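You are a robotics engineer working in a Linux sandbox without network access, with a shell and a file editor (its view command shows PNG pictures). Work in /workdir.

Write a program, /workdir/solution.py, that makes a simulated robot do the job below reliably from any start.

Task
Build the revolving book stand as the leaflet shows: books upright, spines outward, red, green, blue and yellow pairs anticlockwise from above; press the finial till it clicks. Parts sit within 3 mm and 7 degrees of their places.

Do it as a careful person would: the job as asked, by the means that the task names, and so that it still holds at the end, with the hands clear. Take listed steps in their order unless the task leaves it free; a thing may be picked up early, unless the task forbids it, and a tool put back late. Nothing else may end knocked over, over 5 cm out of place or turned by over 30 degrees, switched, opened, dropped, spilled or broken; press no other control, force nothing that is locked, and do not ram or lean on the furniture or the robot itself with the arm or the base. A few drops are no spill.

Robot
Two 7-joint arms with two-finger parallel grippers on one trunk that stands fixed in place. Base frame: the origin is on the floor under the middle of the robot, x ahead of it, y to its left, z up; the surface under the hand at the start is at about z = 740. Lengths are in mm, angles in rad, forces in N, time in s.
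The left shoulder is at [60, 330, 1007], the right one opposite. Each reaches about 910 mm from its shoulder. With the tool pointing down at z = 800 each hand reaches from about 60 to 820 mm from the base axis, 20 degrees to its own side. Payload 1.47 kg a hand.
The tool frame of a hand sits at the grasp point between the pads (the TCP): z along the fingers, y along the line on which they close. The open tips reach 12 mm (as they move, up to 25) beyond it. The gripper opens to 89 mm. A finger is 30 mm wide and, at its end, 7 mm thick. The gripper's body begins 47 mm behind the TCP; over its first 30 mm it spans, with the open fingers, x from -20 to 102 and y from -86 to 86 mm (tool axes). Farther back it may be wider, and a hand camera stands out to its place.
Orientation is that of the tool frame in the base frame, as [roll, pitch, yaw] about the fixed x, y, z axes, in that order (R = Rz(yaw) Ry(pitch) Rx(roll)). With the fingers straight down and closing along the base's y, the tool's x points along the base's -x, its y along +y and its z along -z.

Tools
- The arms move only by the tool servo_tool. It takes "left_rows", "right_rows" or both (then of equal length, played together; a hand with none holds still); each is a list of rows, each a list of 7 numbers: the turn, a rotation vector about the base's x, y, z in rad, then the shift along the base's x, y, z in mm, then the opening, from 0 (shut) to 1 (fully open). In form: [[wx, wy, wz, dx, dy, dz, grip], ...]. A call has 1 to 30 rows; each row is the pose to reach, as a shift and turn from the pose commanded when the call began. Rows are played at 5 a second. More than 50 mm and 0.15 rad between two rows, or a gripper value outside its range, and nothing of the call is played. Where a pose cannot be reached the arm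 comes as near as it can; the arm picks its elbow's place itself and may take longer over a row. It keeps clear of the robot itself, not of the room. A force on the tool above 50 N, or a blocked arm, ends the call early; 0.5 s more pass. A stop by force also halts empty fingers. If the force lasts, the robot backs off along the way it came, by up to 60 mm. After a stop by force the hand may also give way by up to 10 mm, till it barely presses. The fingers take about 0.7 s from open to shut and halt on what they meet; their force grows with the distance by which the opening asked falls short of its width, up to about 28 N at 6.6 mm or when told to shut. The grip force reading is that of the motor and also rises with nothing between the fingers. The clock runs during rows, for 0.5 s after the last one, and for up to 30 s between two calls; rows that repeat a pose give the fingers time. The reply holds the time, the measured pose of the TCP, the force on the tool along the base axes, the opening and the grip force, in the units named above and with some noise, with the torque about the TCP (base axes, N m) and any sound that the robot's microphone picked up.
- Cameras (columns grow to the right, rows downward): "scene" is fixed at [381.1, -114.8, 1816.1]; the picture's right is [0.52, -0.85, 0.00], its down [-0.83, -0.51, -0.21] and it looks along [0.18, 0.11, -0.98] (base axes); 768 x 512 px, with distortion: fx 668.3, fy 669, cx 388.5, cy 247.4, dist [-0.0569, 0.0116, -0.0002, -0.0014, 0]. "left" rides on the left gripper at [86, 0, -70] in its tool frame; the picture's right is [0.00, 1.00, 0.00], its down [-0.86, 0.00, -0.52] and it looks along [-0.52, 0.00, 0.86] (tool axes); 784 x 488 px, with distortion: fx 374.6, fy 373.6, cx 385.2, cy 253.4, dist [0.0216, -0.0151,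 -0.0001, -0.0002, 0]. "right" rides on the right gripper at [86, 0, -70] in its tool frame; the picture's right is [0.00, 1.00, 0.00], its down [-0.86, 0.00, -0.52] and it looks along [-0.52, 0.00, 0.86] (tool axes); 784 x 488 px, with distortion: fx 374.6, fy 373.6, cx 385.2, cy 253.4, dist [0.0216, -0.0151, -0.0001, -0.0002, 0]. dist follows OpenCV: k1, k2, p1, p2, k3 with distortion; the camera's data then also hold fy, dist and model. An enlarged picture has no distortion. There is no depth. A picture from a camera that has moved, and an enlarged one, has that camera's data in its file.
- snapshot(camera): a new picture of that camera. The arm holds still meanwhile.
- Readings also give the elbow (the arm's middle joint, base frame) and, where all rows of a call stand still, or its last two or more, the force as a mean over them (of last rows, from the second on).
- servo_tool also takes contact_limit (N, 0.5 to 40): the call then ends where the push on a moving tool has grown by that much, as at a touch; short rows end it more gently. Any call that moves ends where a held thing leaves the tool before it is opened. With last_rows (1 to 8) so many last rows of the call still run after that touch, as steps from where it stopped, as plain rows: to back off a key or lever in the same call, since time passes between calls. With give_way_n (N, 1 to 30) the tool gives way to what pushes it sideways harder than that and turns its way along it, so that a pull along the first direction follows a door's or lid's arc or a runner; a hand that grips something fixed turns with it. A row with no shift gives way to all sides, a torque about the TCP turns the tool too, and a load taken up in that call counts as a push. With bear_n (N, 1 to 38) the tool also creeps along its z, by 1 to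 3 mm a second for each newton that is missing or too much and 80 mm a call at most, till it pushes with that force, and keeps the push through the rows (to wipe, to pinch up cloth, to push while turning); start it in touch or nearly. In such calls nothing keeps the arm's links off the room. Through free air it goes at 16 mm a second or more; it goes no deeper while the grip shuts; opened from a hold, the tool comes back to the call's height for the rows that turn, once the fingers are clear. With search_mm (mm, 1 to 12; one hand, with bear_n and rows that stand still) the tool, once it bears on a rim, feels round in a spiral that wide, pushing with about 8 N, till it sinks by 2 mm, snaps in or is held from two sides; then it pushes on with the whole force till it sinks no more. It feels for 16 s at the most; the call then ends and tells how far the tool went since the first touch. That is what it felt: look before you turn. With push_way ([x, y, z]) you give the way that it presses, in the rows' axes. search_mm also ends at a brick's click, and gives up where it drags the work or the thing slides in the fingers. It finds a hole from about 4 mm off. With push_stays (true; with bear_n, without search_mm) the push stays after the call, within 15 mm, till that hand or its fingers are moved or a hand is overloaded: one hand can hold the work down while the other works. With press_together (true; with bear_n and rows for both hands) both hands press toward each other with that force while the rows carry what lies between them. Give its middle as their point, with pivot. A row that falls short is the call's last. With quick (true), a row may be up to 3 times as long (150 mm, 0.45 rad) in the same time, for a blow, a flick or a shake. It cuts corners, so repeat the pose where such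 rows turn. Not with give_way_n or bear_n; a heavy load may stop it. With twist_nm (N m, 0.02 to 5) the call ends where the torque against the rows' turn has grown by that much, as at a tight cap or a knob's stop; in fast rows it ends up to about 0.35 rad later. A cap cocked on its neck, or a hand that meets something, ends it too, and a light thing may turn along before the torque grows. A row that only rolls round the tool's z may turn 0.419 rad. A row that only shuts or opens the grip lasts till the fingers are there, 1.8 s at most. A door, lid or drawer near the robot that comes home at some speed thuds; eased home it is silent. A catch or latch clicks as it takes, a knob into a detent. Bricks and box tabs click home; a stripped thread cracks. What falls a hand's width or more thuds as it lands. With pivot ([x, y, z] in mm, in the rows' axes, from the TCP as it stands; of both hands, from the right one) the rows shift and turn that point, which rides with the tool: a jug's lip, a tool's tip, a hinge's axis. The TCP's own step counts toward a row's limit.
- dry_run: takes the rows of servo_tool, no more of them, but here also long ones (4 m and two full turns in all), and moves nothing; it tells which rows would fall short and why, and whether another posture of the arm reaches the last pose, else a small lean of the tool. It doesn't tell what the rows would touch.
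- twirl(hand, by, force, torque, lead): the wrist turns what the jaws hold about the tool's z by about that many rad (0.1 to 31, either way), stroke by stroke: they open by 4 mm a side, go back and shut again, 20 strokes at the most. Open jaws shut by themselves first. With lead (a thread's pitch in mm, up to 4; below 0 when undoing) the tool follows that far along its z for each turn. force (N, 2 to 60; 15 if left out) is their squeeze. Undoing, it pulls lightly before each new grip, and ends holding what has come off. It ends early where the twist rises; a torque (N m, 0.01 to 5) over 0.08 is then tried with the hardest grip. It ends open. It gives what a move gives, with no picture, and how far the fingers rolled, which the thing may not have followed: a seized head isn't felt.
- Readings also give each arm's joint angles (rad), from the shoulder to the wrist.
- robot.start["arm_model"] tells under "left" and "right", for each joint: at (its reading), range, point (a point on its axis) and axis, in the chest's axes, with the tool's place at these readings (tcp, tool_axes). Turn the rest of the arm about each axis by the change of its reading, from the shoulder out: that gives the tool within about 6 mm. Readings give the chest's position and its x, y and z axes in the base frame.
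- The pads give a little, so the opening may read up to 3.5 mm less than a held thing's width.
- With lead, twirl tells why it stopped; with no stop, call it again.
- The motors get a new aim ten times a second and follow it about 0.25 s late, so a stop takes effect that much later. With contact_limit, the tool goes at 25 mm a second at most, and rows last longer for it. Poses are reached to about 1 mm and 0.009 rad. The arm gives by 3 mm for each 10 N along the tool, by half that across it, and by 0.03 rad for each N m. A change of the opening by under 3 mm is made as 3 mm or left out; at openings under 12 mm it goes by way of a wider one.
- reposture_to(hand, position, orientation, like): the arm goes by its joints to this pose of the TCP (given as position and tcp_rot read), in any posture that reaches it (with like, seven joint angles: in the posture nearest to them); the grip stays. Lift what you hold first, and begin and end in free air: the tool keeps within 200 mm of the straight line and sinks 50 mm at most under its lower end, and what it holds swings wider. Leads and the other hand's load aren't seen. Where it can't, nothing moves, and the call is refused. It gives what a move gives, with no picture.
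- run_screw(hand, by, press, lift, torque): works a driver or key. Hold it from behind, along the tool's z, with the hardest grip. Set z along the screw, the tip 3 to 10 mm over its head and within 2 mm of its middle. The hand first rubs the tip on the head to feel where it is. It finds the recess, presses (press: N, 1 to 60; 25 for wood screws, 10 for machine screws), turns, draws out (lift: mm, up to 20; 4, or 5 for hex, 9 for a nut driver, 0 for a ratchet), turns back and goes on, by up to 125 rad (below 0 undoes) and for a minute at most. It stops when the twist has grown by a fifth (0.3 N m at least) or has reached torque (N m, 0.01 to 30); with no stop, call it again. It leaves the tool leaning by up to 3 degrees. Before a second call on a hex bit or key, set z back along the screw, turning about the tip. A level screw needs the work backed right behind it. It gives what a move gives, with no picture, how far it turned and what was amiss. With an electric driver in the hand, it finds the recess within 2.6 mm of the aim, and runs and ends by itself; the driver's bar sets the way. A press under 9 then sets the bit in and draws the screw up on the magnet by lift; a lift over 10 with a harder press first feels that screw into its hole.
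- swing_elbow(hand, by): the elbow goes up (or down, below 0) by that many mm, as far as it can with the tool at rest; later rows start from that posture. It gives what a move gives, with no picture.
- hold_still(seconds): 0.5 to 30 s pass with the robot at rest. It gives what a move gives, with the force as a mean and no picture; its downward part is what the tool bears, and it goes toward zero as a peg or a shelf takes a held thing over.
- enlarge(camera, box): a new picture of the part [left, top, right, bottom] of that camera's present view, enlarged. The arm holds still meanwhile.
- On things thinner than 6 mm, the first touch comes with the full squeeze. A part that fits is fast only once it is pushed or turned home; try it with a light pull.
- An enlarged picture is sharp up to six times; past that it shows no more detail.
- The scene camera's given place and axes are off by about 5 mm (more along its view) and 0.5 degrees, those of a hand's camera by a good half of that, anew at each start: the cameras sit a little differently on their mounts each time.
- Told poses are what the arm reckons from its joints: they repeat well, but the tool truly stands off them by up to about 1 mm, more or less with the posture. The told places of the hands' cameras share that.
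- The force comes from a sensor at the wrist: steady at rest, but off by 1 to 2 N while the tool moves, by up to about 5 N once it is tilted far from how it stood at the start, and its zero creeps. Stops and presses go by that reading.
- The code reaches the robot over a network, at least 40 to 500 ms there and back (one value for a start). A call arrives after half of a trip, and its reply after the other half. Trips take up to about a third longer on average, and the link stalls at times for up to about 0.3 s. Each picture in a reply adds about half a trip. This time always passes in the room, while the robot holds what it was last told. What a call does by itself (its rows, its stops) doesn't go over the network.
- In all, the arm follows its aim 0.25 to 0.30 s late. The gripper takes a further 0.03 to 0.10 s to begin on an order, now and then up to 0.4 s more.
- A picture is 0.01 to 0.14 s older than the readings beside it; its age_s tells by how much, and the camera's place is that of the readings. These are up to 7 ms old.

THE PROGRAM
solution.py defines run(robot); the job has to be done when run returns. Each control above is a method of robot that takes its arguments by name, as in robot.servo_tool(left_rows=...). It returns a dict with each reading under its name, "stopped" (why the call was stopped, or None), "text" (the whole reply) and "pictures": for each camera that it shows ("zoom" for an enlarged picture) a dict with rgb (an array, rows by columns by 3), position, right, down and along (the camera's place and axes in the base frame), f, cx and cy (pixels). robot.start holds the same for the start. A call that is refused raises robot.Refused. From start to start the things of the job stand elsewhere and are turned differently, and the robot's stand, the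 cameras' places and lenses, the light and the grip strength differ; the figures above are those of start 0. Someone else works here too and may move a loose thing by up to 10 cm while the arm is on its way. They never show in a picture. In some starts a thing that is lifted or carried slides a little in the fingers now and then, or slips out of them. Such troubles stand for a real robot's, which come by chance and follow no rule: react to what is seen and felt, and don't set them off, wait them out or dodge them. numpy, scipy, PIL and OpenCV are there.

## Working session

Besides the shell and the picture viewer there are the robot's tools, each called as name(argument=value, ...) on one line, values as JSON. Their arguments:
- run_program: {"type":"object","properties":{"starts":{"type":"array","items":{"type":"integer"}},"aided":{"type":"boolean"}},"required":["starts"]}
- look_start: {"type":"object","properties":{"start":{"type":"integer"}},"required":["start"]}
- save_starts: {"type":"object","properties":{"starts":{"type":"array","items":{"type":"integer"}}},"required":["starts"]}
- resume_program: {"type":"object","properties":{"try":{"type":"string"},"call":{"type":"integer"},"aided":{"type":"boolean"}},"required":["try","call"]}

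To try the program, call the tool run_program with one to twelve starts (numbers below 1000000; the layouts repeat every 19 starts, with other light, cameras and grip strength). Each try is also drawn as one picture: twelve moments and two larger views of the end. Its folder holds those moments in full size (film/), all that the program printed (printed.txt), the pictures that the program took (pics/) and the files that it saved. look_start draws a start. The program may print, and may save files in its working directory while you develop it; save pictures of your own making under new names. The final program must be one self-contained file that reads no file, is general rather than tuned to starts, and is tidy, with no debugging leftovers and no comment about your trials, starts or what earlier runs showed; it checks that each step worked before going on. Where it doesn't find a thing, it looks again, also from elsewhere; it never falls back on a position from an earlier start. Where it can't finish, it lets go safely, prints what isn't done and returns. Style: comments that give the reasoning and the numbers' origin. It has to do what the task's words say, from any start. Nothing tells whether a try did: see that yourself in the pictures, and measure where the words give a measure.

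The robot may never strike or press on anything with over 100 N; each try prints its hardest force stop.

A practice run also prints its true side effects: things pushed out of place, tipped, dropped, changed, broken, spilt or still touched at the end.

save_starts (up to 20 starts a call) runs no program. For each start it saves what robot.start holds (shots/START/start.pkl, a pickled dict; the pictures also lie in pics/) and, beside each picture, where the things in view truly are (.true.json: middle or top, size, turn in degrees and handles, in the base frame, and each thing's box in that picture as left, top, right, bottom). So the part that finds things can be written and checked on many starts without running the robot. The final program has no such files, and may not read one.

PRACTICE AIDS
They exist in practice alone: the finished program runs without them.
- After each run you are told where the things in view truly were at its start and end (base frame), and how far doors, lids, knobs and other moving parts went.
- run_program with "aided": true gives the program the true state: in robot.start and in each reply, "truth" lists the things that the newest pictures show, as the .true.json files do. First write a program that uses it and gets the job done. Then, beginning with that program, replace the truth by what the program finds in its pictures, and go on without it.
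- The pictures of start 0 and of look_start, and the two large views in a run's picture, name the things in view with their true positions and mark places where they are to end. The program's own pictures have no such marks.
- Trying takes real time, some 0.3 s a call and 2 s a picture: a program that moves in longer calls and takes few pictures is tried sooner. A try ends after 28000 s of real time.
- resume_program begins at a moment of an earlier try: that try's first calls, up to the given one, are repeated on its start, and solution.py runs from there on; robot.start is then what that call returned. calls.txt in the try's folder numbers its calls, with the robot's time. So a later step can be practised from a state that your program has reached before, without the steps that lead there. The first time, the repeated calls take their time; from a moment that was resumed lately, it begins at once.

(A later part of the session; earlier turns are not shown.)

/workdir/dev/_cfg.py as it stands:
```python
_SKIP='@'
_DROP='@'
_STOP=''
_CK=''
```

```bash
cd /workdir && cat src/40_job.py
```

```text
# ---------------------------------------------------------------------------------------------
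# The leaflet's steps.
# ---------------------------------------------------------------------------------------------

# Places on the lower deck's +x side; the other three sides are the same, turned. The books'
# places come from fitting the leaflet's drawings: spines flush with the partition's end.
PARTITION_SEAT = upright([*SLOT_AT, PLATE - SLOT_DEPTH])
POST_SEAT = upright([HOLE_AT, HOLE_AT, PLATE - PIN_DEPTH])
BOOK_SEATS = [upright([44.8, 7.7, PLATE]), upright([44.8, 39.6, PLATE])]
ATTEMPTS = 8


def on_side(side, seat):
    return upright([0, 0, 0], side * PI / 2) @ seat


def next_offset(misses, offset, pushed, pitch):
    """Where to aim after a miss. A tapered lead-in pushes the load toward its hole, so such a push
    is followed, twice at most. Else the aims spread outward evenly, as a sunflower's seeds lie."""
    if 0.5 < norm(pushed[:2]) < 2 and misses % 3:
        return offset + 1.5 * at_height(pushed, 0)
    return pitch * np.sqrt(misses) * turn_z(2.4 * misses)[:, 0]


class Job(Bench):
    """Each step starts from what is seen to be there, so it can be repeated after a mishap."""

    def __init__(self, robot):
        super().__init__(robot)
        self.flaws = {}

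    def steps(self):
        left, right = self.left, self.right
        # Side 2 faces the robot, as the red pair faces the reader in the leaflet.
        books = [(f"{cover} book {number + 1}", cover, on_side(side + 2, seat))
                 for side, cover in enumerate(PAIRS) for number, seat in enumerate(BOOK_SEATS)]
        return [("looking the kit over", left, self.look_over),
                ("the foot", left, self.site_foot),
                ("the bearing ring", left, self.fit_ring),
                ("the lower deck", left, self.fit_lower_deck),
                *[(f"partition {side + 1}", left, partial(self.fit_partition, side)) for side in range(4)],
                ("setting up the right camera", right, self.set_up_right),
                *[(f"post {side + 1}", right, partial(self.fit_post, side)) for side in range(4)],
                *[(book[0], right, partial(self.fit_book, *book)) for book in books],
                *[(f"checking {book[0]}", right, partial(self.fit_book, *book)) for book in reversed(books)],
                ("the top deck", left, self.fit_top_deck),
                ("the finial", left, self.fit_finial)]

    def work(self, steps):
        for done, step in enumerate(steps):
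            if not self.attempt(*step):
                print("Not done:", ", ".join(name for name, _, _ in steps[done:]))
                break
        for flaw in self.flaws.values():
            print("Not right:", flaw)
        for hand in (self.left, self.right):
            for action in (self.free, self.let_go, self.park):
                try:
                    action(hand)
                except (Trouble, self.robot.Refused) as trouble:
                    print(f"clearing the {hand.side} hand: {trouble}")

    def attempt(self, name, hand, step):
        """Does a step; after any trouble it frees the hand, looks afresh and tries again."""
        self.hints, self.tried, self.doubted = [], [], []
        place = None
        for attempt in range(ATTEMPTS):
            idle = None
            try:
                if attempt and self.table:
                    self.recover(hand, place, attempt)
                self.use(hand)
                idle = hand.aim
                step()
                return True
            except (Trouble, self.robot.Refused) as trouble:
                print(f"{name}, attempt {attempt + 1}: {trouble}")
                self.tried += [self.trying] if self.trying else []
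                self.trying = None
                if not attempt or idle not in (None, hand.aim):
                    place = self.working.pose.p
        return False

    def recover(self, hand, place, attempt):
        """Looks where the trouble arose, and over ever more of the table while a part is missing."""
        self.free(self.working)
        self.use(hand)
        self.look_round(hand, place, attempt)
        for looker in (hand, self.left if hand is self.right else self.right):
            if any(shape in PARTS_OF[hand.side] for shape, _ in self.missing()):
                self.survey(looker, attempt)

    def free(self, hand):
        """Puts a load back where it came from. After a slip the fingers may have shut on the spindle."""
        if hand.thing:
            self.set_down(hand, hand.thing.home)
        elif hand.opening > hand.asked_opening + 3:
            hand.set_opening(hand.opening + 9)

    def let_go(self, hand):
        """The last resort: lowers a load where it is until it rests."""
        if hand.thing:
            hand.lower(TABLE)
            hand.release()

    def wanted(self, shape, cover=None):
        found = self.loose_ones(shape, cover)
        if not found:
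            raise Trouble(f"no {Thing(shape, None, cover)} is in sight")
        return found[0]

    def arrived(self, shape, goal, cover=None, within=(3, 3, 4)):
        """A loose part that is at its place already, as when it slipped on the last stretch."""
        self.hints.append(Thing(shape, goal))
        return next((thing for thing in self.loose_ones(shape, cover) if thing.pose.R[2, 2] > 0.995
                     and (abs(goal.inverse()(thing.pose.p)) < within).all()), None)

    def leave(self, hand, goal):
        """Lets go, and looks whether the part sits within 3 mm of its place."""
        thing = hand.thing
        hand.release()
        hand.rise(CROSSING + 30 * (thing.shape is TOP_DECK))
        thing.pose = goal
        for aside in (0, 45):
            if aside:
                hand.go(hand.beside(hand.aim, aside))
            fit = self.fit(thing, [hand.look(thing.cloud)], 0.5, 0.5, 0.015, 0.015)
            if fit.support > SEEN and norm(fit.pose.p - goal.p) < 3:
                thing.pose = fit.pose
                return
        raise Trouble(f"the {thing} does not sit in its place")

    def build_in(self, thing, seat=None):
        self.loose.remove(thing)
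        self.built.append(thing)
        thing.seat = seat

    def look_over(self):
        for hand in (self.right, self.left):
            if not self.overviews[hand.side]:
                self.survey(hand)
        self.calibrate_on(self.left, self.wanted(LOWER_DECK))
        self.loose = [thing for thing in self.loose if thing.shape is LOWER_DECK or thing.shape in PARTS_OF["right"]]
        self.review(self.left)

    def set_up_right(self):
        self.calibrate_on(self.right, self.deck)
        self.loose = [thing for thing in self.loose if thing.shape in PARTS_OF["left"]]
        self.survey(self.right)

    # ----- Parts that go over the spindle -----

    def site_foot(self):
        """The foot stays where it is if both arms reach all round it, nothing tall is near and it
        does not hem the finial in; else it goes to the nearest bare spot where that holds."""
        foot = self.wanted(FOOT)
        places, bare = self.spots(foot)
        places = np.vstack([foot.pose.p, places[bare > 76]])
        tall = self.obstacles(foot)
        lack = (np.maximum(135 - distances(places, tall[tall[:, 2] > DECK_SEAT + 8]), 0)
                + np.maximum(distances(places, SHOULDER["left"][None]) - 610, 0)
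                + np.maximum(distances(places, SHOULDER["right"][None]) - 560, 0))
        for finial in self.loose_ones(FINIAL):
            if not self.rate_grasps(self.left, any_grasps(finial), self.obstacles(finial), 3):
                lack += np.maximum(115 - distances(places, finial.middle[None]), 0)
        best = np.argmin(lack + 0.02 * distances(places, places[:1]) + 5 * (np.arange(len(places)) > 0))
        if best:
            self.take(self.left, foot)
            self.set_down(self.left, upright(places[best], foot.pose.yaw))
            for ring in self.loose_ones(RING):
                if norm(ring.pose.p - places[0]) < 30:
                    ring.pose = ring.pose.shifted(places[best] - places[0])

    def see_foot(self, hand, yaw, aside):
        """Finds the spindle, with the load held so far aside as not to hide the foot."""
        foot = self.wanted(FOOT)
        hand.travel(hand.beside(hand.holding_at(upright(at_height(self.spindle, CROSSING), yaw)), aside))
        fit = self.fit(foot, [hand.look(foot.cloud)], 2.5, 0, 0, 0, upright(self.spindle))
        if fit.support < SEEN:
            self.loose.remove(foot)
            raise Trouble("the foot is not where it was")
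        foot.pose = fit.pose

    def thread(self, hand, yaw, z):
        """Lowers the load over the spindle, whose tip is a lead-in of 2 mm, to the height z."""
        thing, offset = hand.thing, np.zeros(3)
        hand.travel(hand.holding_at(upright(at_height(self.spindle, SPINDLE_TOP + 18), yaw)))
        for count in range(12):
            if count % 3 == 0:
                self.see_load(hand)
                if thing.shape is FINIAL:
                    self.see_deck(hand)
            hand.settle(upright(at_height(self.spindle + offset, SPINDLE_TOP + 2.5), yaw))
            before = thing.pose.p
            if self.put(hand, z, 5):
                return
            offset = next_offset(count + 1, offset, thing.pose.p - before, 1.0)
            hand.go(hand.aim.shifted(UP * (SPINDLE_TOP + 8 - thing.pose.p[2])), speed=60)
        raise Trouble(f"the {thing} does not go down the spindle")

    def fit_ring(self):
        self.site_foot()
        hand, height = self.left, TABLE + FOOT_HEIGHT
        if not self.arrived(RING, upright(at_height(self.spindle, height)), within=6):
            ring = self.wanted(RING)
            self.take(hand, ring)
            self.see_foot(hand, ring.pose.yaw, 0)
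            # The spindle nears the palm 68 mm down; from there the ring slides the rest by itself.
            self.thread(hand, ring.pose.yaw, SPINDLE_TOP - 66)
            self.leave(hand, upright(at_height(self.spindle, height)))

    def fit_lower_deck(self):
        hand, foot, deck = self.left, self.wanted(FOOT), self.wanted(LOWER_DECK)
        if not self.arrived(LOWER_DECK, upright(at_height(self.spindle, DECK_SEAT))):
            self.fit_ring()
            # The stand would cover, or bar the gripper from, a finial that lies close by.
            finial = self.wanted(FINIAL)
            if norm((finial.middle - self.spindle)[:2]) < 175:
                self.take(hand, finial, any_grasps)
                self.set_aside(hand, finial_grasps)
            self.take(hand, deck)
            self.see_foot(hand, 0.0, 175)
            self.thread(hand, 0.0, DECK_SEAT)
            self.leave(hand, upright(at_height(self.spindle, DECK_SEAT)))
        self.deck = deck
        self.loose = [thing for thing in self.loose if thing.shape not in (FOOT, RING, LOWER_DECK)]
        self.built = [foot, Thing(RING, foot.pose.shifted(UP * FOOT_HEIGHT)), deck]

    def fit_top_deck(self):
        hand, top = self.left, self.wanted(TOP_DECK)
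        if not self.arrived(TOP_DECK, upright(at_height(self.spindle, TOP_SEAT), self.deck.pose.yaw)):
            # The top deck will hide the stand, so this hand measures it beforehand.
            hand.travel(tool_pose(at_height(self.spindle, 980), hand.bearing(self.spindle)), opening=FULL_OPENING)
            self.see_deck(hand)
            self.take(hand, top)
            yaw = top.pose.yaw + wrap(self.deck.pose.yaw - top.pose.yaw, PI / 2)
            self.thread(hand, yaw, TOP_SEAT)
            self.leave(hand, upright(at_height(self.spindle, TOP_SEAT), yaw))
        for thing in self.built:
            thing.seat = top.pose.inverse() @ thing.pose
        self.build_in(top)
        self.deck = top

    def fit_finial(self):
        hand, goal = self.left, upright(at_height(self.spindle, FINIAL_SEAT))
        if any(finial.top < SPINDLE_TOP + 8 for finial in self.loose_ones(FINIAL)) or not self.see_finial(hand, goal):
            self.take(hand, self.wanted(FINIAL), finial_grasps)
            hand.clicked = False
            # A tilted hand clears the top deck only across the middle of a side.
            yaws = self.deck.pose.yaw - heading_of(hand.holding_at(goal)) + np.arange(4) * PI / 2
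            self.thread(hand, self.easiest(hand, [upright(goal.p + UP * 20, yaw) for yaw in yaws]).yaw, SPINDLE_TOP - 7)
            hand.release(50)
            if not self.see_finial(hand, goal):
                raise Trouble("the finial is not on the spindle")
        self.press_finial(hand)
        if not (hand.clicked and self.see_finial(hand, goal)):
            raise Trouble("the finial has not clicked home")

    def see_finial(self, hand, goal):
        """Goes above the spindle; True if the finial stands on it."""
        hand.rise(SPINDLE_TOP + 45)
        hand.travel(tool_pose(at_height(goal.p, SPINDLE_TOP + 70), hand.bearing(goal.p)), opening=50)
        return best_fit(FINIAL, goal, [hand.look(goal(FINIAL.cloud))], np.array([1, 1, 2, 0.02, 0.02, 0])).support > 0.6

    def press_finial(self, hand):
        """Presses with the shut fingertips, about 4 N harder at each step, until the click is heard.
        The arm bends sideways under the push, so it is steered not to drag the stand along."""
        hand.set_opening(0)
        above, idle = hand.aim, hand.force
        hand.feel(above.shifted(-UP * 18), 25, 4)
        hand.feel(above.shifted(-UP * 32), 7, 4)
        for _ in range(16):
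            push = hand.force - idle
            if hand.clicked or push[2] > 37:
                break
            hand.play(hand.leg(hand.aim, hand.aim.shifted(at_height(0.15 * push, -2)), 4))
        hand.go(above, speed=60)

    # ----- Parts that stand on the lower deck -----

    def see_deck(self, hand):
        view = hand.look(self.deck.cloud)
        if not self.see_stand([view]):
            raise Trouble("the stand is not where it was")
        return view

    def easiest(self, hand, goals):
        """Of like goals the one with room for the hand, the camera outward and the wrist at ease."""
        def ease(goal):
            tool, outward = hand.holding_at(goal), at_height(goal.p - self.spindle, 0)
            return (min(hand.room(points, tool, hand.grasp.opening), 10) - 0.3 * hand.strain(tool)
                    - tool.R[2, 2] * tool.R[:, 0] @ outward / (norm(outward) + 1))
        points = self.obstacles(hand.thing)
        return max(goals, key=ease)

    def carry(self, hand, goal):
        """Brings the load above its place on the deck. It goes low and round the stand, on the side
        away from the table's edge, so as not to be carried over the work."""
        end = hand.lifted(hand.holding_at(goal), POST_TIPS + 12)
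        start, goal = (complex(*(pose.p - self.spindle)[:2]) for pose in (hand.aim, end))
        if abs(start) < 160 or max(hand.aim.R[2, 2], end.R[2, 2]) > -0.99:
            return hand.travel(end)
        tops = [thing.top for thing in self.others(hand.thing, *self.built)]
        hand.rise(max([TRAY + 70] + tops + [TRAY + shape.size[2] for shape, _ in self.missing()]) + 14)
        first, last = np.angle(start), np.angle(goal)
        if abs(last - first) > 3.4 and abs(last) > 2.4:
            last = first + wrap(last - first)
        # The way meets and leaves a circle of 160 mm round the spindle along its tangents.
        last = np.clip(first, last - 0.9, last + 0.9)
        first += np.clip(last - first, *np.arccos(160 / abs(start)) * np.array([-1, 1]))
        via = [at_height(self.spindle + 160 * turn_z(angle)[:, 0], hand.aim.p[2])
               for angle in np.linspace(first, last, 8)]
        high = Pose(at_height(via[-1], max(end.p[2], hand.aim.p[2])), end.R)
        hand.go(high, via)
        hand.ease()
        hand.go(end)

    def plug(self, hand, shape, seat, turns, within):
        """Sets a partition or post into its 9 mm deep socket. Sliding it about would only turn the
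        deck along, so after a miss it is lifted and tried again a little to one side."""
        thing = self.arrived(shape, self.deck.pose @ seat)
        if not thing:
            thing = self.wanted(shape)
            self.take(hand, thing, post_grasps if shape is POST else plain_grasps)
            seat = self.deck.pose.inverse() @ self.easiest(
                hand, [self.deck.pose @ seat @ upright([0, 0, 0], 2 * PI * k / turns) for k in range(turns)])
            self.carry(hand, self.deck.pose @ seat)
            self.see_load(hand)
            self.see_deck(hand)
            offset, pitch = np.zeros(3), 0.33 if hand.aim.R[2, 2] < -0.99 else 0.8
            for count in range(24):
                if count % 3 == 0:
                    hand.go(hand.holding_at(self.deck.pose @ seat.shifted(at_height(0.1 * seat.p, 26))), speed=120)
                    self.see_load(hand)
                    self.see_deck(hand)
                goal = self.deck.pose @ seat
                hand.settle(goal.shifted(UP * 11 + offset), within)
                before = thing.pose.p
                if self.put(hand, goal.p[2], 7 if count else 4):
                    break
                offset = next_offset(count + 1, offset, thing.pose.p - before, pitch)
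                hand.go(hand.aim.shifted(UP * (goal.p[2] + 12 - thing.pose.p[2])))
            else:
                raise Trouble(f"the {thing} does not go into the deck")
            self.leave(hand, goal)
        self.build_in(thing, seat)

    def fit_partition(self, side):
        self.plug(self.left, PARTITION, on_side(side, PARTITION_SEAT), 2, 0.35)

    def fit_post(self, side):
        self.plug(self.right, POST, on_side(side, POST_SEAT), 16, 0.6)

    def fit_book(self, name, cover, seat):
        """Brings a book to its seat; if one is there already, sees that it has not been disturbed."""
        hand = self.right
        for book in [thing for thing in self.built if thing.cover and norm(thing.seat.p - seat.p) < 12]:
            self.built.remove(book)
            self.loose.append(book)
        book = self.arrived(BOOK, self.deck.pose @ seat @ Pose([12, 0, 0]), cover, (20, 5, 4))
        if not book or book.pose.angle_to(self.deck.pose @ seat) > 0.25:
            self.wanted(BOOK, cover)
            book = max(self.loose_ones(BOOK, cover), key=lambda book: max(
                [-99] + [worth for worth, _ in self.rate_grasps(hand, book_grasps(book), self.obstacles(book))]))
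            self.take(hand, book, book_grasps)
            self.shelve(hand, seat @ Pose([BOOK_OUT, 0, 0]))
        off = self.push_book(hand, book, seat)
        self.flaws.pop(name, None)
        if norm(off.p) > 3 or abs(off.yaw) > np.radians(7):
            self.flaws[name] = f"{name} stands {norm(off.p):.1f} mm and {abs(np.degrees(off.yaw)):.0f} degrees off"
        self.build_in(book, seat @ off)

    def shelve(self, hand, seat):
        """Stands the book in the hand on the deck. It comes down leaning 2 degrees outward, onto the
        deck's edge, so that it settles inward when let go and cannot rock off."""
        self.hints.append(Thing(BOOK, self.deck.pose @ seat))
        seat = nudged(seat, [0, 0, 0, 0, 0.035, 0], BOOK.middle)
        self.carry(hand, self.deck.pose @ seat)
        self.see_load(hand)
        self.see_deck(hand)
        hand.settle(self.deck.pose @ seat.shifted(UP * 92), 1.0)
        if hand.feel(hand.holding_at(self.deck.pose @ seat.shifted(UP * 9)), 25, 4):
            raise Trouble(f"the {hand.thing} met something on its way down")
        self.see_load(hand)
        self.see_deck(hand)
        hand.settle(self.deck.pose @ seat.shifted(UP * 5))
        if not self.put(hand, self.deck.pose(seat.p)[2], 3):
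            raise Trouble(f"the {hand.thing} does not go down onto the deck")
        hand.release(30)
        hand.go(hand.aim.shifted((self.deck.pose @ seat).R[:, 0] * 8 + UP * 22), speed=60)

    def see_book(self, hand, book, seat):
        """How a book on the deck stands against its seat."""
        was = self.deck.pose.inverse() @ book.pose
        view = self.see_deck(hand)
        guess = self.deck.pose @ upright(at_height(was.p, PLATE), was.yaw)
        fit = self.fit(book, [view], 1.2, 0.2, 0.004, 0.03, guess)
        if fit.support < 0.65:
            fit = max(fit, self.fit(book, [view], 4, 0.2, 0.004, 0.06, guess), key=lambda fit: fit.support)
        if fit.support < SEEN:
            raise Trouble(f"the {book} does not stand on the deck")
        book.pose = fit.pose
        if spine_evidence(book, [view], self.others(book)) < -0.4:
            book.pose = book.pose @ BOOK_REVERSED
            raise Trouble(f"the {book} stands with its spine inward")
        return (self.deck.pose @ seat).inverse() @ book.pose

    def push_book(self, hand, book, seat):
        """Pushes a book home by its spine, 14 mm above the deck so that it cannot tip. The sides
        of the two fingertips, a little apart, keep it square. Returns how it then stands."""
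        opening = 12.0
        tips = tool_pose([25, 0, 14], 0.0, -0.14) @ Pose([15, 0, -tip_reach(opening)])
        hand.travel(hand.lifted(self.deck.pose @ seat @ tips), opening=opening)
        off = self.see_book(hand, book, seat)
        for _ in range(4):
            if off.p[0] < 1.5:
                break
            # The spine follows about half of the tips' sideways travel. A book that needs much
            # steering is pushed halfway, and looked at again.
            goal, aside = self.deck.pose @ seat, off([25, 0, 0])[1]
            out = 12 if off.p[0] > 17 and (abs(aside) > 0.9 or abs(off.yaw) > 0.017) else 0.5
            start = goal @ Pose([off.p[0] + 4, aside, 0]) @ tips
            hand.go(hand.lifted(start, POST_TIPS))
            if hand.feel(start, 25, 5):
                raise Trouble(f"the fingers met something on their way to the {book}")
            hand.feel(goal @ Pose([out, aside - np.clip(1.8 * aside, -4, 4), 0]) @ tips, 15, 6)
            book.pose = goal @ Pose([goal.inverse()((hand.pose @ tips.inverse()).p)[0], 0, 0])
            hand.go(hand.aim.shifted(goal.R[:, 0] * 8), speed=60)
            hand.rise()
            off = self.see_book(hand, book, seat)
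        if off.p[0] > 3:
            raise Trouble(f"the {book} does not go home")
        return off


def run(robot):
    job = Job(robot)
    job.work(job.steps())
```

```bash
cd /workdir && cat src/25_grasp.py src/30_bench.py
```

```text
# ---------------------------------------------------------------------------------------------
# Ways to take hold of things.
# ---------------------------------------------------------------------------------------------

# For a standing part: its width where it is gripped, the opening on the way there, and how high
# above its underside the fingertips end.
GRIPS = {FOOT: (8, 30, 105), RING: (36, 46, 1.2), LOWER_DECK: (31, 48, 70), PARTITION: (5, 17, 63),
         POST: (13, 28, 70), BOOK: (24, 33, 52), TOP_DECK: (36, 50, 9.5), FINIAL: (22, 31, 2)}
# The ribbed fingers do not fit between book and partition. So a book is held toward its spine,
# set down too far out (its middle still 6 mm inside the deck's edge) and then pushed in.
BOOK_GRIP, BOOK_OUT = 19.5, 24.0


class Grasp(Pose):
    """A pose of the tool round a thing. `cost` marks a second choice, and `set_tilt` is the tilt
    of the hand at which the thing can be set down again."""

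    def __init__(self, tool, width, opening, cost=0.0, set_tilt=0.0):
        super().__init__(tool.p, tool.R)
        self.width, self.opening, self.cost, self.set_tilt = width, opening, cost, set_tilt


def top_grasp(thing, heading, along=0.0, higher=0.0):
    """Fingers down along a standing thing; `heading` and `along` count from its own x."""
    width, opening, tips = GRIPS[thing.shape]
    return Grasp(thing.pose @ tool_pose([along, 0, tips + higher + tip_reach(width)], heading),
                 width, opening, cost=higher)


def plain_grasps(thing):
    ways = 24 if isinstance(thing.shape, Turned) else 4 if thing.shape in (LOWER_DECK, TOP_DECK) else 2
    return [top_grasp(thing, 2 * PI * k / ways) for k in range(ways) if thing.stands]


def book_grasps(book):
    return [top_grasp(book, heading, BOOK_GRIP, higher) for heading in (0, PI) for higher in (0, 8) if book.stands]


def post_grasps(post):
    """A post cannot be stood on the table, so one that has fallen goes into its hole with the hand tilted."""
    return plain_grasps(post) if post.pose.R[2, 2] > 0.99 else any_grasps(post, [(UP, 0), (-UP, 0)])


def finial_grasps(finial):
    """A lying finial is taken by its base with the bulb toward the camera, so that swinging the
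    camera up stands it upright. Starting 0.26 rad backward keeps the palm off the top deck, and
    the fingers' edges end only 5.5 mm under the finial."""
    if abs(finial.pose.R[2, 2] + FINIAL_DROOP) > 0.15:
        return plain_grasps(finial)
    level = finial.pose @ Pose([0, 0, 7], turn([0, -PI / 2 - FINIAL_DROOP, 0]))
    return [Grasp(level @ tool_pose([0, 0, 0], 0.0, -0.26) @ Pose([3, 0, -20.5]), *GRIPS[FINIAL][:2])]


def ways_to_rest(thing):
    """Directions of a thing that may point up when it is put down, each with a cost."""
    if isinstance(thing.shape, Turned):
        lying = -np.eye(3)[0]
        return [(up, 0) for up in {RING: (UP, -UP), FINIAL: (UP, lying), POST: (lying,)}[thing.shape]]
    sideways = [(side * axis, 14) for axis in np.eye(3)[:2] for side in (1, -1)]
    return sideways + [(UP, 0), (-UP, 0 if thing.shape in SAME_UPSIDE_DOWN else 20)]


def pinch_face(shape, axis):
    """Points 1.5 mm apart, midway between the pads, where a pinch along one of its axes holds a part."""
    face = shape.middle + grid(*[[0] if k == axis else np.linspace(-size, size, int(size / 0.75) + 1)
                                 for k, size in enumerate(shape.size / 2)])
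    if isinstance(shape, Turned):
        radius = np.interp(face[:, 2], *shape.profile.T)
        face = face[(np.hypot(face[:, 0], face[:, 1]) < 2.5) & (radius > radius.max() - 0.6)]
    return face


def any_grasps(thing, rests=None):
    """Ways to pinch a thing however it lies, such that it can be put down in one of `rests`.
    Near the table the hand can tilt from 0.87 rad camera down to 1.2 rad camera up, so a pinch at one
    tilt and a release at another give the thing a quarter turn."""
    shape, grasps = thing.shape, plain_grasps(thing)
    if shape in (FOOT, LOWER_DECK, TOP_DECK):
        return grasps
    floor, cloud = thing.bottom + 1.2, thing.cloud
    pinches = list(enumerate(thing.pose.R.T))
    if isinstance(shape, Turned) and thing.stands:
        pinches = [(1, thing.pose.R @ turn_z(k * PI / 6)[:, 1]) for k in range(6)]
    for (axis, closing), side, tilt in itertools.product(pinches, (1, -1), (0, -0.45, 0.4, 0.75, 1.05)):
        closing, width = side * closing, shape.size[axis]
        if width > 75 or abs(closing[2]) > 0.72:
            continue
        down = unit(closing * closing[2] - UP)
        across = np.cross(closing, down)
        R = np.c_[across, closing, down] @ turn([0, tilt, 0])
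        ups = [(cost, thing.pose.R @ up) for up, cost in rests or ways_to_rest(thing)]
        ways = [(cost, np.arctan2(up @ R[:, 0], -up @ R[:, 2]), up) for cost, up in ups if abs(up @ closing) < 0.01]
        ways = [(cost + 2 * abs(then - 0.15), then, up) for cost, then, up in ways if -0.87 < then < 1.2]
        if not ways:
            continue
        cost, set_tilt, up = min(ways, key=lambda way: way[0])
        face = thing.pose(pinch_face(shape, axis))
        pads = box_corners(((-15, -width / 2 - 11, -38), (15, width / 2 + 11, 0))) @ R.T
        for along, depth in itertools.product((0, -6, 6, -12, 12, -20, 20), (7, 20)):
            # The fingertips' lowest corner goes `depth` under the face's top, but not into the floor.
            tips = face.mean(0) + along * across + 15 * np.clip(2 * tilt, -1, 1) * R[:, 0]
            tips = tips + down * ((face @ down).min() + depth - ((tips + pads) @ down).max())
            tips = tips + down / down[2] * max(floor - (tips + pads)[:, 2].min(), 0)
            x, _, z = ((face - tips) @ R).T
            held = face[(abs(x) < 15) & (z < 0) & (z > -38)]
            if len(held) >= 8 and ((tips + pads) @ up).min() > (cloud @ up).min() + 0.8:
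                shaky = 25 / np.sqrt(len(held)) + 0.1 * norm(held.mean(0) - thing.middle) + 2 * abs(tilt)
                grasps.append(Grasp(Pose(tips - tip_reach(width) * R[:, 2], R), width, width + 9, cost + shaky, set_tilt))
    return grasps
# ---------------------------------------------------------------------------------------------
# The workbench: what stands where, and taking things up.
# ---------------------------------------------------------------------------------------------

# Where the TCP goes (x, y, heading) for the pictures that cover each arm's half of the table.
LOOKOUTS = {"left": [(330, 290, -0.4), (400, 20, 0.3), (580, 130, 0.0), (520, 330, -1.5)],
            "right": [(330, -480, 0.4), (330, -200, -0.3), (600, -250, 0.0), (530, -520, 1.5)]}
FINDERS = {FOOT: find_foot, LOWER_DECK: find_lower_deck, TOP_DECK: find_top_deck, PARTITION: find_partitions,
           RING: find_ring, FINIAL: find_finial, BOOK: find_books, POST: find_posts}
PARTS_OF = {"left": list(FINDERS)[:6], "right": list(FINDERS)[6:]}
KIT = ([(shape, None) for shape in [FOOT, RING, LOWER_DECK, TOP_DECK, FINIAL] + [PARTITION, POST] * 4]
       + [(BOOK, cover) for cover in PAIRS * 2])
# The support of a fit from which a thing counts as seen, and the least that will do with other signs.
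SEEN, FAINT = 0.45, 0.27


def rest(thing, eye):
    """Pictures tell lean and distance least well, so a thing that is nearly level at nearly the
    height of a known surface is put there, along the line of sight. Posts lean in their rack."""
    racked = thing.shape is POST and thing.stands
    if norm(thing.slant) < 0.035 and not racked:
        thing.turn_by(thing.slant)
    above = min((thing.bottom - level for level in (TABLE, TRAY + 2 * racked, DECK_SEAT + PLATE)), key=abs)
    if abs(above) < 4:
        way = thing.middle - eye
        thing.pose = thing.pose.shifted(-above * way / way[2])


class Bench:
    def __init__(self, robot):
        self.robot, self.left, self.right = robot, Hand(robot, "left"), Hand(robot, "right")
        self.loose, self.built = [], []
        self.overviews = {"left": [], "right": []}
        self.table = None
        self.deck = None                    # the uppermost deck that is on the spindle
        self.working = self.trying = None   # the arm at work, and the grasp it is going for
        # Within one step: where a lost part may well be, grasps that failed, places that proved empty.
        self.hints, self.tried, self.doubted = [], [], []

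    @property
    def spindle(self):
        hubs = [self.deck] if self.deck else self.loose_ones(FOOT)
        return at_height(hubs[0].pose.p, TABLE) if hubs else np.zeros(3)

    def loose_ones(self, shape, cover=None):
        return [thing for thing in self.loose if thing.shape is shape and cover in (None, thing.cover)]

    def others(self, *things):
        return [other for other in self.loose + self.built if other not in things]

    def obstacles(self, *ignored):
        return np.vstack([thing.cloud for thing in self.others(*ignored) + self.table.fixtures])

    def missing(self):
        return list((Counter(KIT) - Counter((thing.shape, thing.cover) for thing in self.others())).elements())

    def use(self, hand):
        """Only one arm works at a time; the other waits at its own side of the table."""
        if self.working not in (None, hand):
            self.park(self.working)
        self.working = hand

    def park(self, hand):
        hand.travel(tool_pose([300, 570 * hand.sign, 1060], 0.0))

    # ----- Looking -----

    def fit(self, thing, views, shift, rise, lean, yaw, guess=None):
        """Fits a thing whose place, height, lean and yaw are known to about these amounts."""
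        guess = thing.at(guess or thing.pose)
        spread = np.sqrt(np.square([[shift, shift, rise], [lean, lean, yaw]]) @ guess.pose.R ** 2).ravel()
        spread[5] *= not isinstance(thing.shape, Turned)
        near = [other for other in self.others(thing, self.working.thing) if norm(other.middle - guess.middle) < 170]
        return best_fit(thing.shape, guess.pose, views, spread, thing.shape.middle, near)

    def recognise(self, thing, views, doubt=3.0, fallen=False):
        """Fits a thing that is known to within `doubt` mm and returns the support."""
        guesses, lean, yaw = [thing.pose], 0.015 if thing.shape in (POST, PARTITION) else 0.004, 0.015 * doubt
        if fallen or norm(thing.slant) > 0.03:
            lean = yaw = 0.1 if fallen else yaw
        if thing.shape is FINIAL and not fallen:
            # It is too small to tell from afar which way round it lies.
            floor = at_height(thing.middle, thing.bottom)
            guesses, yaw = guesses + [upright(floor)] + [lying_finial(floor, k * PI / 3) for k in range(6)], 0.35
        fit = max((self.fit(thing, views, doubt, 3, lean, yaw, guess) for guess in guesses), key=lambda f: f.support)
        if fit.support > FAINT:
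            thing.pose = fit.pose
            thing.simplify()
        return fit.support

    def read_book(self, book, views):
        """Tells a book's cover, turns its pose the right way round and up, and returns the support.
        Glare can wash a cover out, so what is known of the book holds unless the views gainsay it."""
        screens, lean, ways = self.others(book), 0.004 if norm(book.slant) < 0.03 else 0.03, []
        trust = 0.08 if book.cover else 0
        book.cover = cover_of(book, views, screens) or book.cover
        if not book.cover:
            return 0.0
        for way, bonus in ((book.at(book.pose), trust), (book.at(book.pose @ BOOK_REVERSED), 0)):
            if label_is_low(way, views, screens):
                way.turn_by([PI, 0, 0])
            fit = self.fit(book, views, 1.5, 2, lean, 0.03, way.pose)
            ways.append((fit.support + 0.3 * spine_evidence(book.at(fit.pose), views, screens) + bonus, fit))
        fit = max(ways, key=lambda pair: pair[0])[1]
        book.pose = fit.pose
        return fit.support

    def take_stock(self, views, shapes, fallen=False):
        """Looks for the missing things of these shapes: places that fit by colour, then by outline."""
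        for shape in shapes:
            wanted = [cover for kind, cover in self.missing() if kind is shape]
            if not wanted:
                continue
            plan = Plan(views, self.others(), self.table.area)
            trials = [(score, pose, False) for score, pose in FINDERS[shape](plan)]
            trials += [(0.55, hint.pose, False) for hint in self.hints if hint.shape is shape]
            for cover in set(wanted) if fallen else []:
                rivals = {other for _, other in self.missing()} - {cover, None}
                trials += [(score, pose, True) for score, pose in find_fallen(
                    Thing(shape, Pose(), cover), views, self.others() + self.table.fixtures, rivals, self.table.area)]
            rated = []
            for score, pose, anyhow in trials:
                thing = Thing(shape, pose)
                if not self.taken(thing):
                    support = self.recognise(thing, views, 3, anyhow)
                    if shape is BOOK and anyhow and support > FAINT:
                        support = self.read_book(thing, views)
                    # One view alone is easily fooled, as by a tray's rim seen end on.
                    score += support - 0.3 * max(1.8 - sum(view.sees(thing.cloud).mean() for view in views), 0)
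                    score -= 0.15 * sum(norm(place - thing.middle) < 10 for place in self.doubted)
                    if support > FAINT and score > 1.0:
                        rated.append((score, thing))
            found = []
            for _, thing in sorted(rated, key=lambda pair: -pair[0]):
                if len(found) < len(wanted) and not self.taken(thing):
                    found.append(thing)
                    self.loose.append(thing)
            for book in found if shape is BOOK else []:
                self.read_book(book, views)
                if not book.cover or sum(thing.cover == book.cover for thing in self.others()) > 2:
                    self.loose.remove(book)

    def taken(self, thing):
        """Whether a supposed thing is only a known one over again, or a drawing on the leaflet."""
        return any(distances(thing.middle[None], other.cloud)[0] < 8 if other.shape is LEAFLET
                   else norm(thing.middle - other.middle) < 20 and FOOT not in (other.shape, thing.shape)
                   for other in self.others() + self.table.fixtures if other.shape not in TRAYS)

    def restock(self, views, things, shapes, fallen):
        """Checks that these things are still where they were, and looks for those that are not."""
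        for thing in things:
            if self.recognise(thing, views) < SEEN:
                self.loose.remove(thing)
        self.take_stock(views, shapes, fallen)

    def survey(self, hand, attempt=0):
        """Looks over an arm's half of the table, on later attempts from other places."""
        self.use(hand)
        aside = turn_z(2.4 * attempt)[:, 1] * 50 * (attempt > 1)
        views = []
        for x, y, heading in LOOKOUTS[hand.side]:
            lookout = tool_pose(aside + [x, y, 1070], heading, CAMERA_TILT)
            if not views and not self.overviews[hand.side]:
                hand.straighten(lookout)
            hand.travel(lookout, opening=0)
            views.append(hand.look())
        hand.balance = np.median([view.felt_balance() for view in views], axis=0)
        self.overviews[hand.side] = views
        self.review(hand, attempt > 0)

    def review(self, hand, fallen=False):
        """Lists what an arm's overviews show: its own parts, or after a mishap any that are missing."""
        self.table = Table(self.overviews["left"] + self.overviews["right"])
        own = PARTS_OF[hand.side]
        self.restock(self.overviews[hand.side], [thing for thing in self.loose if thing.shape in own],
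                     FINDERS if fallen else own, fallen)

    def look_round(self, hand, place, attempt=0):
        """Looks at a place from four sides, and finds out afresh what lies there."""
        views, points = [], self.obstacles()
        headings = np.array([-2.3, -0.77, 0.77, 2.3]) + 0.45 * np.sin(2.4 * attempt)
        for heading in hand.bearing(place) + headings * (1 if hand.wrist() < 0 else -1):
            # The place shows between the open fingers, which hide only the far corners.
            tool = tool_pose(at_height(place, 960) + 40 * turn_z(heading)[:, 0], heading)
            with suppress(OutOfReach):
                self.view_from(hand, points, tool, FULL_OPENING)
            views.append(hand.look())
        if self.deck and norm((self.spindle - place)[:2]) < 220:
            self.see_stand(views)
        self.restock(views, [thing for thing in self.loose if norm((thing.middle - place)[:2]) < 140], FINDERS, True)

    def see_stand(self, views):
        """Measures the deck, which turns freely on its ring, with all that is on it; True if seen."""
        def likeness(pose):
            parts = [thing.at(pose @ thing.seat) for thing in self.built if thing.seat]
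            return sum(np.r_[0, view.shows(part.colours[-1], part.cloud[part.cloud[:, 2] > TOP_SEAT - 35])].mean()
                       + Fit(part.shape, part.pose, [view], np.zeros(6)).support for part in parts for view in views)

        fit = self.fit(self.deck, views, 0.8, 0.5, 0.004, 0.04)
        pose = fit.pose
        if fit.support < 0.6:
            fit = max((self.fit(self.deck, views, 3, 0.5, 0.004, 0.08, self.deck.pose @ upright([0, 0, 0], yaw))
                       for yaw in np.arange(-0.7, 0.71, 0.14)), key=lambda fit: fit.support)
            # The deck looks the same after a quarter turn, but what stands on it does not.
            pose = max((fit.pose @ upright([0, 0, 0], k * PI / 2) for k in range(4)),
                       key=lambda pose: likeness(pose) - 0.3 * pose.angle_to(self.deck.pose))
        if fit.support < SEEN:
            return False
        self.deck.pose = pose
        for thing in self.built:
            if thing.seat:
                thing.pose = pose @ thing.seat
        return True

    def view_from(self, hand, points, tool, opening):
        """Travels to a pose for a picture, drawing back from the leaflet if need be."""
        tool = hand.lifted(hand.within_reach(tool))
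        while gap_to(points, tool, finger_boxes(opening) + BODY_BOXES) < 20:
            tool = tool.shifted([-10, 0, 5])
        hand.travel(tool, opening=opening)

    def calibrate_on(self, hand, deck):
        """Looks at the lower deck from four sides and from one step back."""
        self.use(hand)
        bearing, height = hand.bearing(deck.pose.p), max(deck.pose.p[2] + 190, CROSSING + 25)
        fits = []
        for heading, back in ((-2.2, 0), (-0.7, 0), (0, 100), (0.8, 0), (2.3, 0)):
            place = at_height(deck.pose.p, height + back / 4) - back * turn_z(bearing)[:, 0]
            hand.travel(tool_pose(place, bearing + heading), opening=48)
            fits.append(self.fit(deck, [hand.look()], 5, 4, 0.01, 0.04))
            if fits[-1].support < 0.65:
                raise Trouble("the lower deck is not where it was seen")
            deck.pose = fits[-1].pose
        deck.pose, misfit = calibrate(hand, fits, DECK_SEAT if self.deck else TRAY)
        if misfit > 1.0:
            hand.mount = Pose()
            raise Trouble("the views of the lower deck disagree")

    # ----- Taking things up and putting them down -----

    def rate_grasps(self, hand, grasps, points, least_room=1.5):
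        """Those grasps that have room and have not failed twice, the best first, with their worth."""
        rated = []
        for grasp in grasps:
            room = hand.room(points, grasp, grasp.opening)
            tries = sum(norm(grasp.p - other.p) < 12 and grasp.angle_to(other) < 0.4 for other in self.tried)
            if room > least_room and tries < 2:
                rated.append((min(room, 12) + 4 * min(room, 2.5) - grasp.cost - 6 * tries - hand.strain(grasp)
                              - 1.2 * abs(hand.wrist(grasp) - hand.wrist()), grasp))
        return sorted(rated, key=lambda pair: -pair[0])

    def choose(self, hand, thing, grasps):
        """Settles on a grasp; True if it is one of `grasps`, not just one to move the thing by."""
        points = self.obstacles(thing)
        wanted = self.rate_grasps(hand, grasps(thing), points)
        rated = wanted or self.rate_grasps(hand, any_grasps(thing), points, 0.5)
        self.trying = rated[0][1] if rated else None
        return bool(wanted)

    def sight(self, hand, thing, grasps):
        """Looks closely from beside and then from just above the grasp. Where the two lines of sight
        cross is the thing's height. The closer look comes last, as things may be moved meanwhile."""
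        points, eyes, lines = self.obstacles(thing), [], []
        for first in (True, False):
            self.choose(hand, thing, grasps)
            outward = np.arctan2(*(thing.middle - self.spindle)[1::-1]) + len(self.tried)
            grasp = self.trying or Grasp(tool_pose(thing.middle, outward), 30, 40)
            tool = tool_pose(at_height(grasp([0, 0, 20]), thing.top + 45), heading_of(grasp))
            if first:
                self.view_from(hand, points, hand.beside(tool, 45).shifted(35 * UP), grasp.opening)
            else:
                while gap_to(points, tool, finger_boxes(grasp.opening) + BODY_BOXES) < 15:
                    tool = tool.shifted(5 * UP)
                hand.travel(tool, opening=grasp.opening)
            view, cover = hand.look(np.vstack([thing.cloud + 6 * first, thing.cloud - 6 * first])), thing.cover
            support = self.recognise(thing, [view], 3 if first else 1.5)
            if first and cover and support > FAINT:
                support = self.read_book(thing, [view])
            if support < SEEN or thing.cover != cover:
                self.loose.remove(thing)
                self.doubted.append(thing.middle)
                raise Trouble(f"the {thing.shape.name} is not where it was seen")
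            eyes.append(view.camera.p)
            lines.append(thing.middle - view.camera.p)
        share = np.linalg.lstsq(np.c_[lines[0], -lines[1]], eyes[1] - eyes[0], rcond=None)[0][1]
        thing.pose = thing.pose.shifted((share - 1) * lines[1])
        rest(thing, eyes[1])
        if hand.room(points, grasp, grasp.opening) < 5:
            view = hand.look()
            for other in self.others(thing, *self.built):
                if norm(other.middle - thing.middle) < 80 and self.recognise(other, [view], 1.5) > SEEN:
                    rest(other, view.camera.p)

    def pick(self, hand, thing):
        """Takes a thing by the chosen grasp and lifts it clear of its rack or neighbours."""
        grasp = self.trying
        if not grasp:
            raise Trouble(f"there is no room for the fingers round the {thing}")
        way = unit(UP - grasp.R[:, 1] * grasp.R[2, 1])
        ready = grasp.shifted(way / way[2] * (hand.aim.p[2] - 12 - grasp.p[2]))
        if hand.aim.angle_to(ready) > 0.2:
            ready = grasp.shifted(way / way[2] * (thing.top + 10 - lowest(grasp, finger_boxes(grasp.opening))))
            hand.travel(hand.lifted(ready), opening=grasp.opening)
            blocked = hand.feel(ready, 25, 5)
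        else:
            blocked = hand.go(ready, opening=grasp.opening)
        idle = hand.force, hand.twist
        if blocked or (hand.feel(grasp, 25, 5) and (hand.pose.p - grasp.p) @ way > 2.5):
            raise Trouble(f"the fingers met something on their way to the {thing}")
        hand.set_opening(0)
        if abs(hand.opening - grasp.width) > 3.5:
            hand.set_opening(grasp.opening)
            raise Trouble(f"the fingers missed the {thing}")
        # The pads square the thing to the line on which they close, and centre it.
        closing = hand.pose.R[:, 1]
        thing.turn_by(np.cross(grasp.R[:, 1], closing) @ thing.pose.R)
        if thing.shape in SAME_UPSIDE_DOWN and thing.pose.R[:, 2] @ grasp.R[:, 2] > 0:
            thing.turn_by([0, PI, 0])
        hand.thing, hand.grasp, self.trying = thing, grasp, None
        hand.hold(thing.pose.shifted(closing * ((hand.pose.p - thing.middle) @ closing)))
        thing.home = thing.pose
        self.hints.append(thing.at(thing.home))
        self.trace_load(hand)
        hand.draw_out(way, *idle)

    def take(self, hand, thing, grasps=plain_grasps):
        """Takes a thing by one of `grasps`, after moving it or standing it up if none has room."""
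        for _ in range(4):
            self.sight(hand, thing, grasps)
            ready = self.choose(hand, thing, grasps)
            self.pick(hand, thing)
            if ready:
                return
            self.set_aside(hand, grasps)
            if thing.shape is BOOK and thing.home.R[2, 2] < 0.85:
                # Its label may have been out of sight while it lay.
                hand.travel(thing.pose @ tool_pose([90, 0, 200], 0.0) if thing.stands else hand.aim)
                self.read_book(thing, [hand.look(thing.cloud)])
        raise Trouble(f"the {thing} cannot be got ready")

    def fit_load(self, hand, shape, view, shift, swing, guess=None):
        """Fits the load, which may have shifted along and swung about the tool's axes by so much."""
        spread = (np.array([shift, swing]) @ abs(hand.held.R)).ravel()
        return best_fit(shape, guess or hand.thing.pose, [view], spread, hand.held.inverse()(PADS))

    def trace_load(self, hand):
        """Notes where the load's crosswise edges show before it is lifted, to tell a slide by."""
        shape, view = hand.thing.shape, hand.look(hand.thing.cloud)
        fit = self.fit_load(hand, shape, view, [0.4, 0.5, 0.4], [0.005] * 3)
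        if fit.support > SEEN:
            hand.hold(fit.pose)
        for edges in (Edges(shape, hand.thing.pose, view).traced(), shape.edges):
            hand.trace = Shape(shape.name, None, [edges[abs(edges[:, 3:] @ hand.held.R[1]) > 0.6]], [], shape.boxes)
            if len(hand.trace.edges) > 12:
                break

    def see_load(self, hand):
        """Measures how the load sits now. Edges abound, so a slide is believed only if it explains
        three further samples, and any other shift, as from a knock, only if it explains eight."""
        view, slides, rated = hand.look(hand.thing.cloud), np.arange(1.2, 18, 0.3), []
        evidence = np.array([Edges(hand.trace, hand.slid(by), view).evidence() for by in slides])
        evidence *= evidence == ndimage.maximum_filter1d(evidence, 7)
        for doubt, by, play in [(0, 0, 0.2), (8, 0, 2.5),
                                *[(3 + 0.1 * by, by, 0.2 + 0.06 * by) for by in slides[evidence.argsort()[-3:]]]]:
            fit = self.fit_load(hand, hand.trace, view, [play, 0, play], [0, play / 70, 0], hand.slid(by))
            rated.append((fit.edges[0].evidence() - doubt - 0.3 * fit.stretch, fit.pose))
        hand.hold(max(rated, key=lambda pair: pair[0])[1])
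        fit = self.fit_load(hand, hand.thing.shape, view, [0, 0.4, 0], [0.005, 0, 0.005])
        if fit.support < FAINT:
            raise Trouble(f"the {hand.thing} does not sit in the fingers as it should")
        hand.hold(fit.pose)

    def put(self, hand, z, limit):
        """Lowers the load till it rests; True if that is at the height `z`. One that seems to stop
        short may only have slid down in the fingers."""
        hand.lower(z, limit)
        if hand.thing.pose.p[2] > z + 2.5:
            self.see_load(hand)
        return hand.thing.pose.p[2] < z + 3

    def set_down(self, hand, goal):
        hand.travel(hand.lifted(hand.holding_at(goal)))
        if not hand.feel(hand.holding_at(goal.shifted(UP * 24)), 25, 6):
            hand.settle(goal.shifted(UP * 22))
            hand.lower(goal.p[2], 3)
        hand.release()
        hand.go(hand.aim.shifted(UP * 30), speed=60)
        hand.rise()

    def spots(self, foot=None):
        """Places on the table, and how much bare felt there is round each."""
        places, bare = self.table.spots(foot)
        return places, np.minimum(bare, distances(places, self.obstacles(foot, self.working.thing)))

    def set_aside(self, hand, grasps):
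        """Puts the load on a roomy spot, away from the stand to be, turned so that `grasps` suit it."""
        thing, (places, bare) = hand.thing, self.spots()
        points = np.vstack([self.obstacles(thing)] + [TOP_DECK.cloud + at_height(self.spindle, z)
                                                      for z in np.linspace(DECK_SEAT, TOP_SEAT, 3)])
        lack = (3 * np.maximum(thing.shape.size.max() / 2 + 20 - bare, 0)
                + np.maximum(200 - distances(places, self.spindle[None]), 0)
                + np.maximum(90 - distances(places, points[points[:, 2] > DECK_SEAT + 8]), 0)
                + np.maximum(abs(distances(places, SHOULDER[hand.side][None]) - 470) - 160, 0)
                + 0.02 * distances(places, thing.middle[None]))
        rated = []
        for _ in range(6):
            place, least = places[lack.argmin()], lack.min()
            lack[distances(places, place[None]) < 60] = 999
            for heading in np.arange(12) * PI / 6:
                tool = tool_pose(place, heading, hand.grasp.set_tilt)
                there = thing.at(tool @ hand.held)
                tool = tool.shifted(place - at_height(there.middle, there.bottom))
                there = thing.at(tool @ hand.held)
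                there.simplify()
                room, later = hand.room(points, tool, hand.grasp.opening), self.rate_grasps(hand, grasps(there), points)
                rated.append((room + 20 * min(room, 4) - hand.strain(tool) - 0.5 * least
                              + (later[0][0] if later else -15), tool))
        self.set_down(hand, max(rated, key=lambda pair: pair[0])[1] @ hand.held)
        thing.simplify()
        rest(thing, thing.middle + UP)
```

```bash
cd /workdir && cat dev/lg.sh dev/st.sh dev/go.sh dev/mk.sh; ls runs | tail -20
```

```text
#!/bin/bash
# lg.sh RUN [from call] [to call] [egrep pattern]
awk -v a=${2:-0} -v b=${3:-99999} '$1>=a&&$1<=b' /workdir/runs/$1/log.txt | grep -E -- "${4:-.}" | sed 's/  */ /g; s/\[ /[/g; s/ \]/]/g; s/the force on the tool changed by as much.*/TOUCH/; s/(.contact_limit., /CL/' | cut -c1-${W:-200}
#!/bin/bash
# st.sh RUN "step name" [regex]
awk -v s="STEP $2" 'index($0,s){f=1;next} /STEP/{f=0} f' /workdir/runs/$1/log.txt | grep -E -- "${3:-.}" | sed 's/  */ /g; s/\[ /[/g; s/ \]/]/g; s/.*\bZZZ//; s/{.stopped.: .stopped in row \([0-9]*\).*the force on the tool changed by as much.*/TOUCH r\1/; s/(.contact_limit., /CL/; s/, /,/g' | cut -c1-${W:-170}
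#!/bin/bash
# go.sh [stop step name] [checkpoint file] : builds the logging version
cd /workdir; python3 - "$@" <<'Q'
import sys,base64,os
a=sys.argv[1:]+['','']
open('dev/_cfg.py','w').write('_SKIP=%r\n_DROP=%r\n_STOP=%r\n_CK=%r\n'%(os.environ.get('SKIP','@'),os.environ.get('DROP','@'),a[0],base64.b64encode(open(a[1],'rb').read()).decode() if a[1] else ''))
Q
dev/mk.sh dev/_cfg.py dev/harness.py dev/drive.py
#!/bin/bash
# concatenates src/*.py (and any extra files) into solution.py
cd /workdir; python3 - "$@" <<'P'
import sys,glob
parts=[open(f).read().strip('\n') for f in sorted(glob.glob('src/*.py'))+sys.argv[1:]]
s='\n\n\n'.join(parts)+'\n'
compile(s,'solution.py','exec')
open('solution.py','w').write(s)
open('dev/sol.py','w').write('\n\n\n'.join(parts[:len(parts)-len(sys.argv)+1])+'\n')
P
016_start39
016_start41
016_start44
016_start45
016_start46
017_start46
018_start46
019_start46
020_start46
020_start47
020_start48
020_start49
020_start50
020_start51
020_start52
020_start53
020_start57
020_start59
020_start61
020_start62
```

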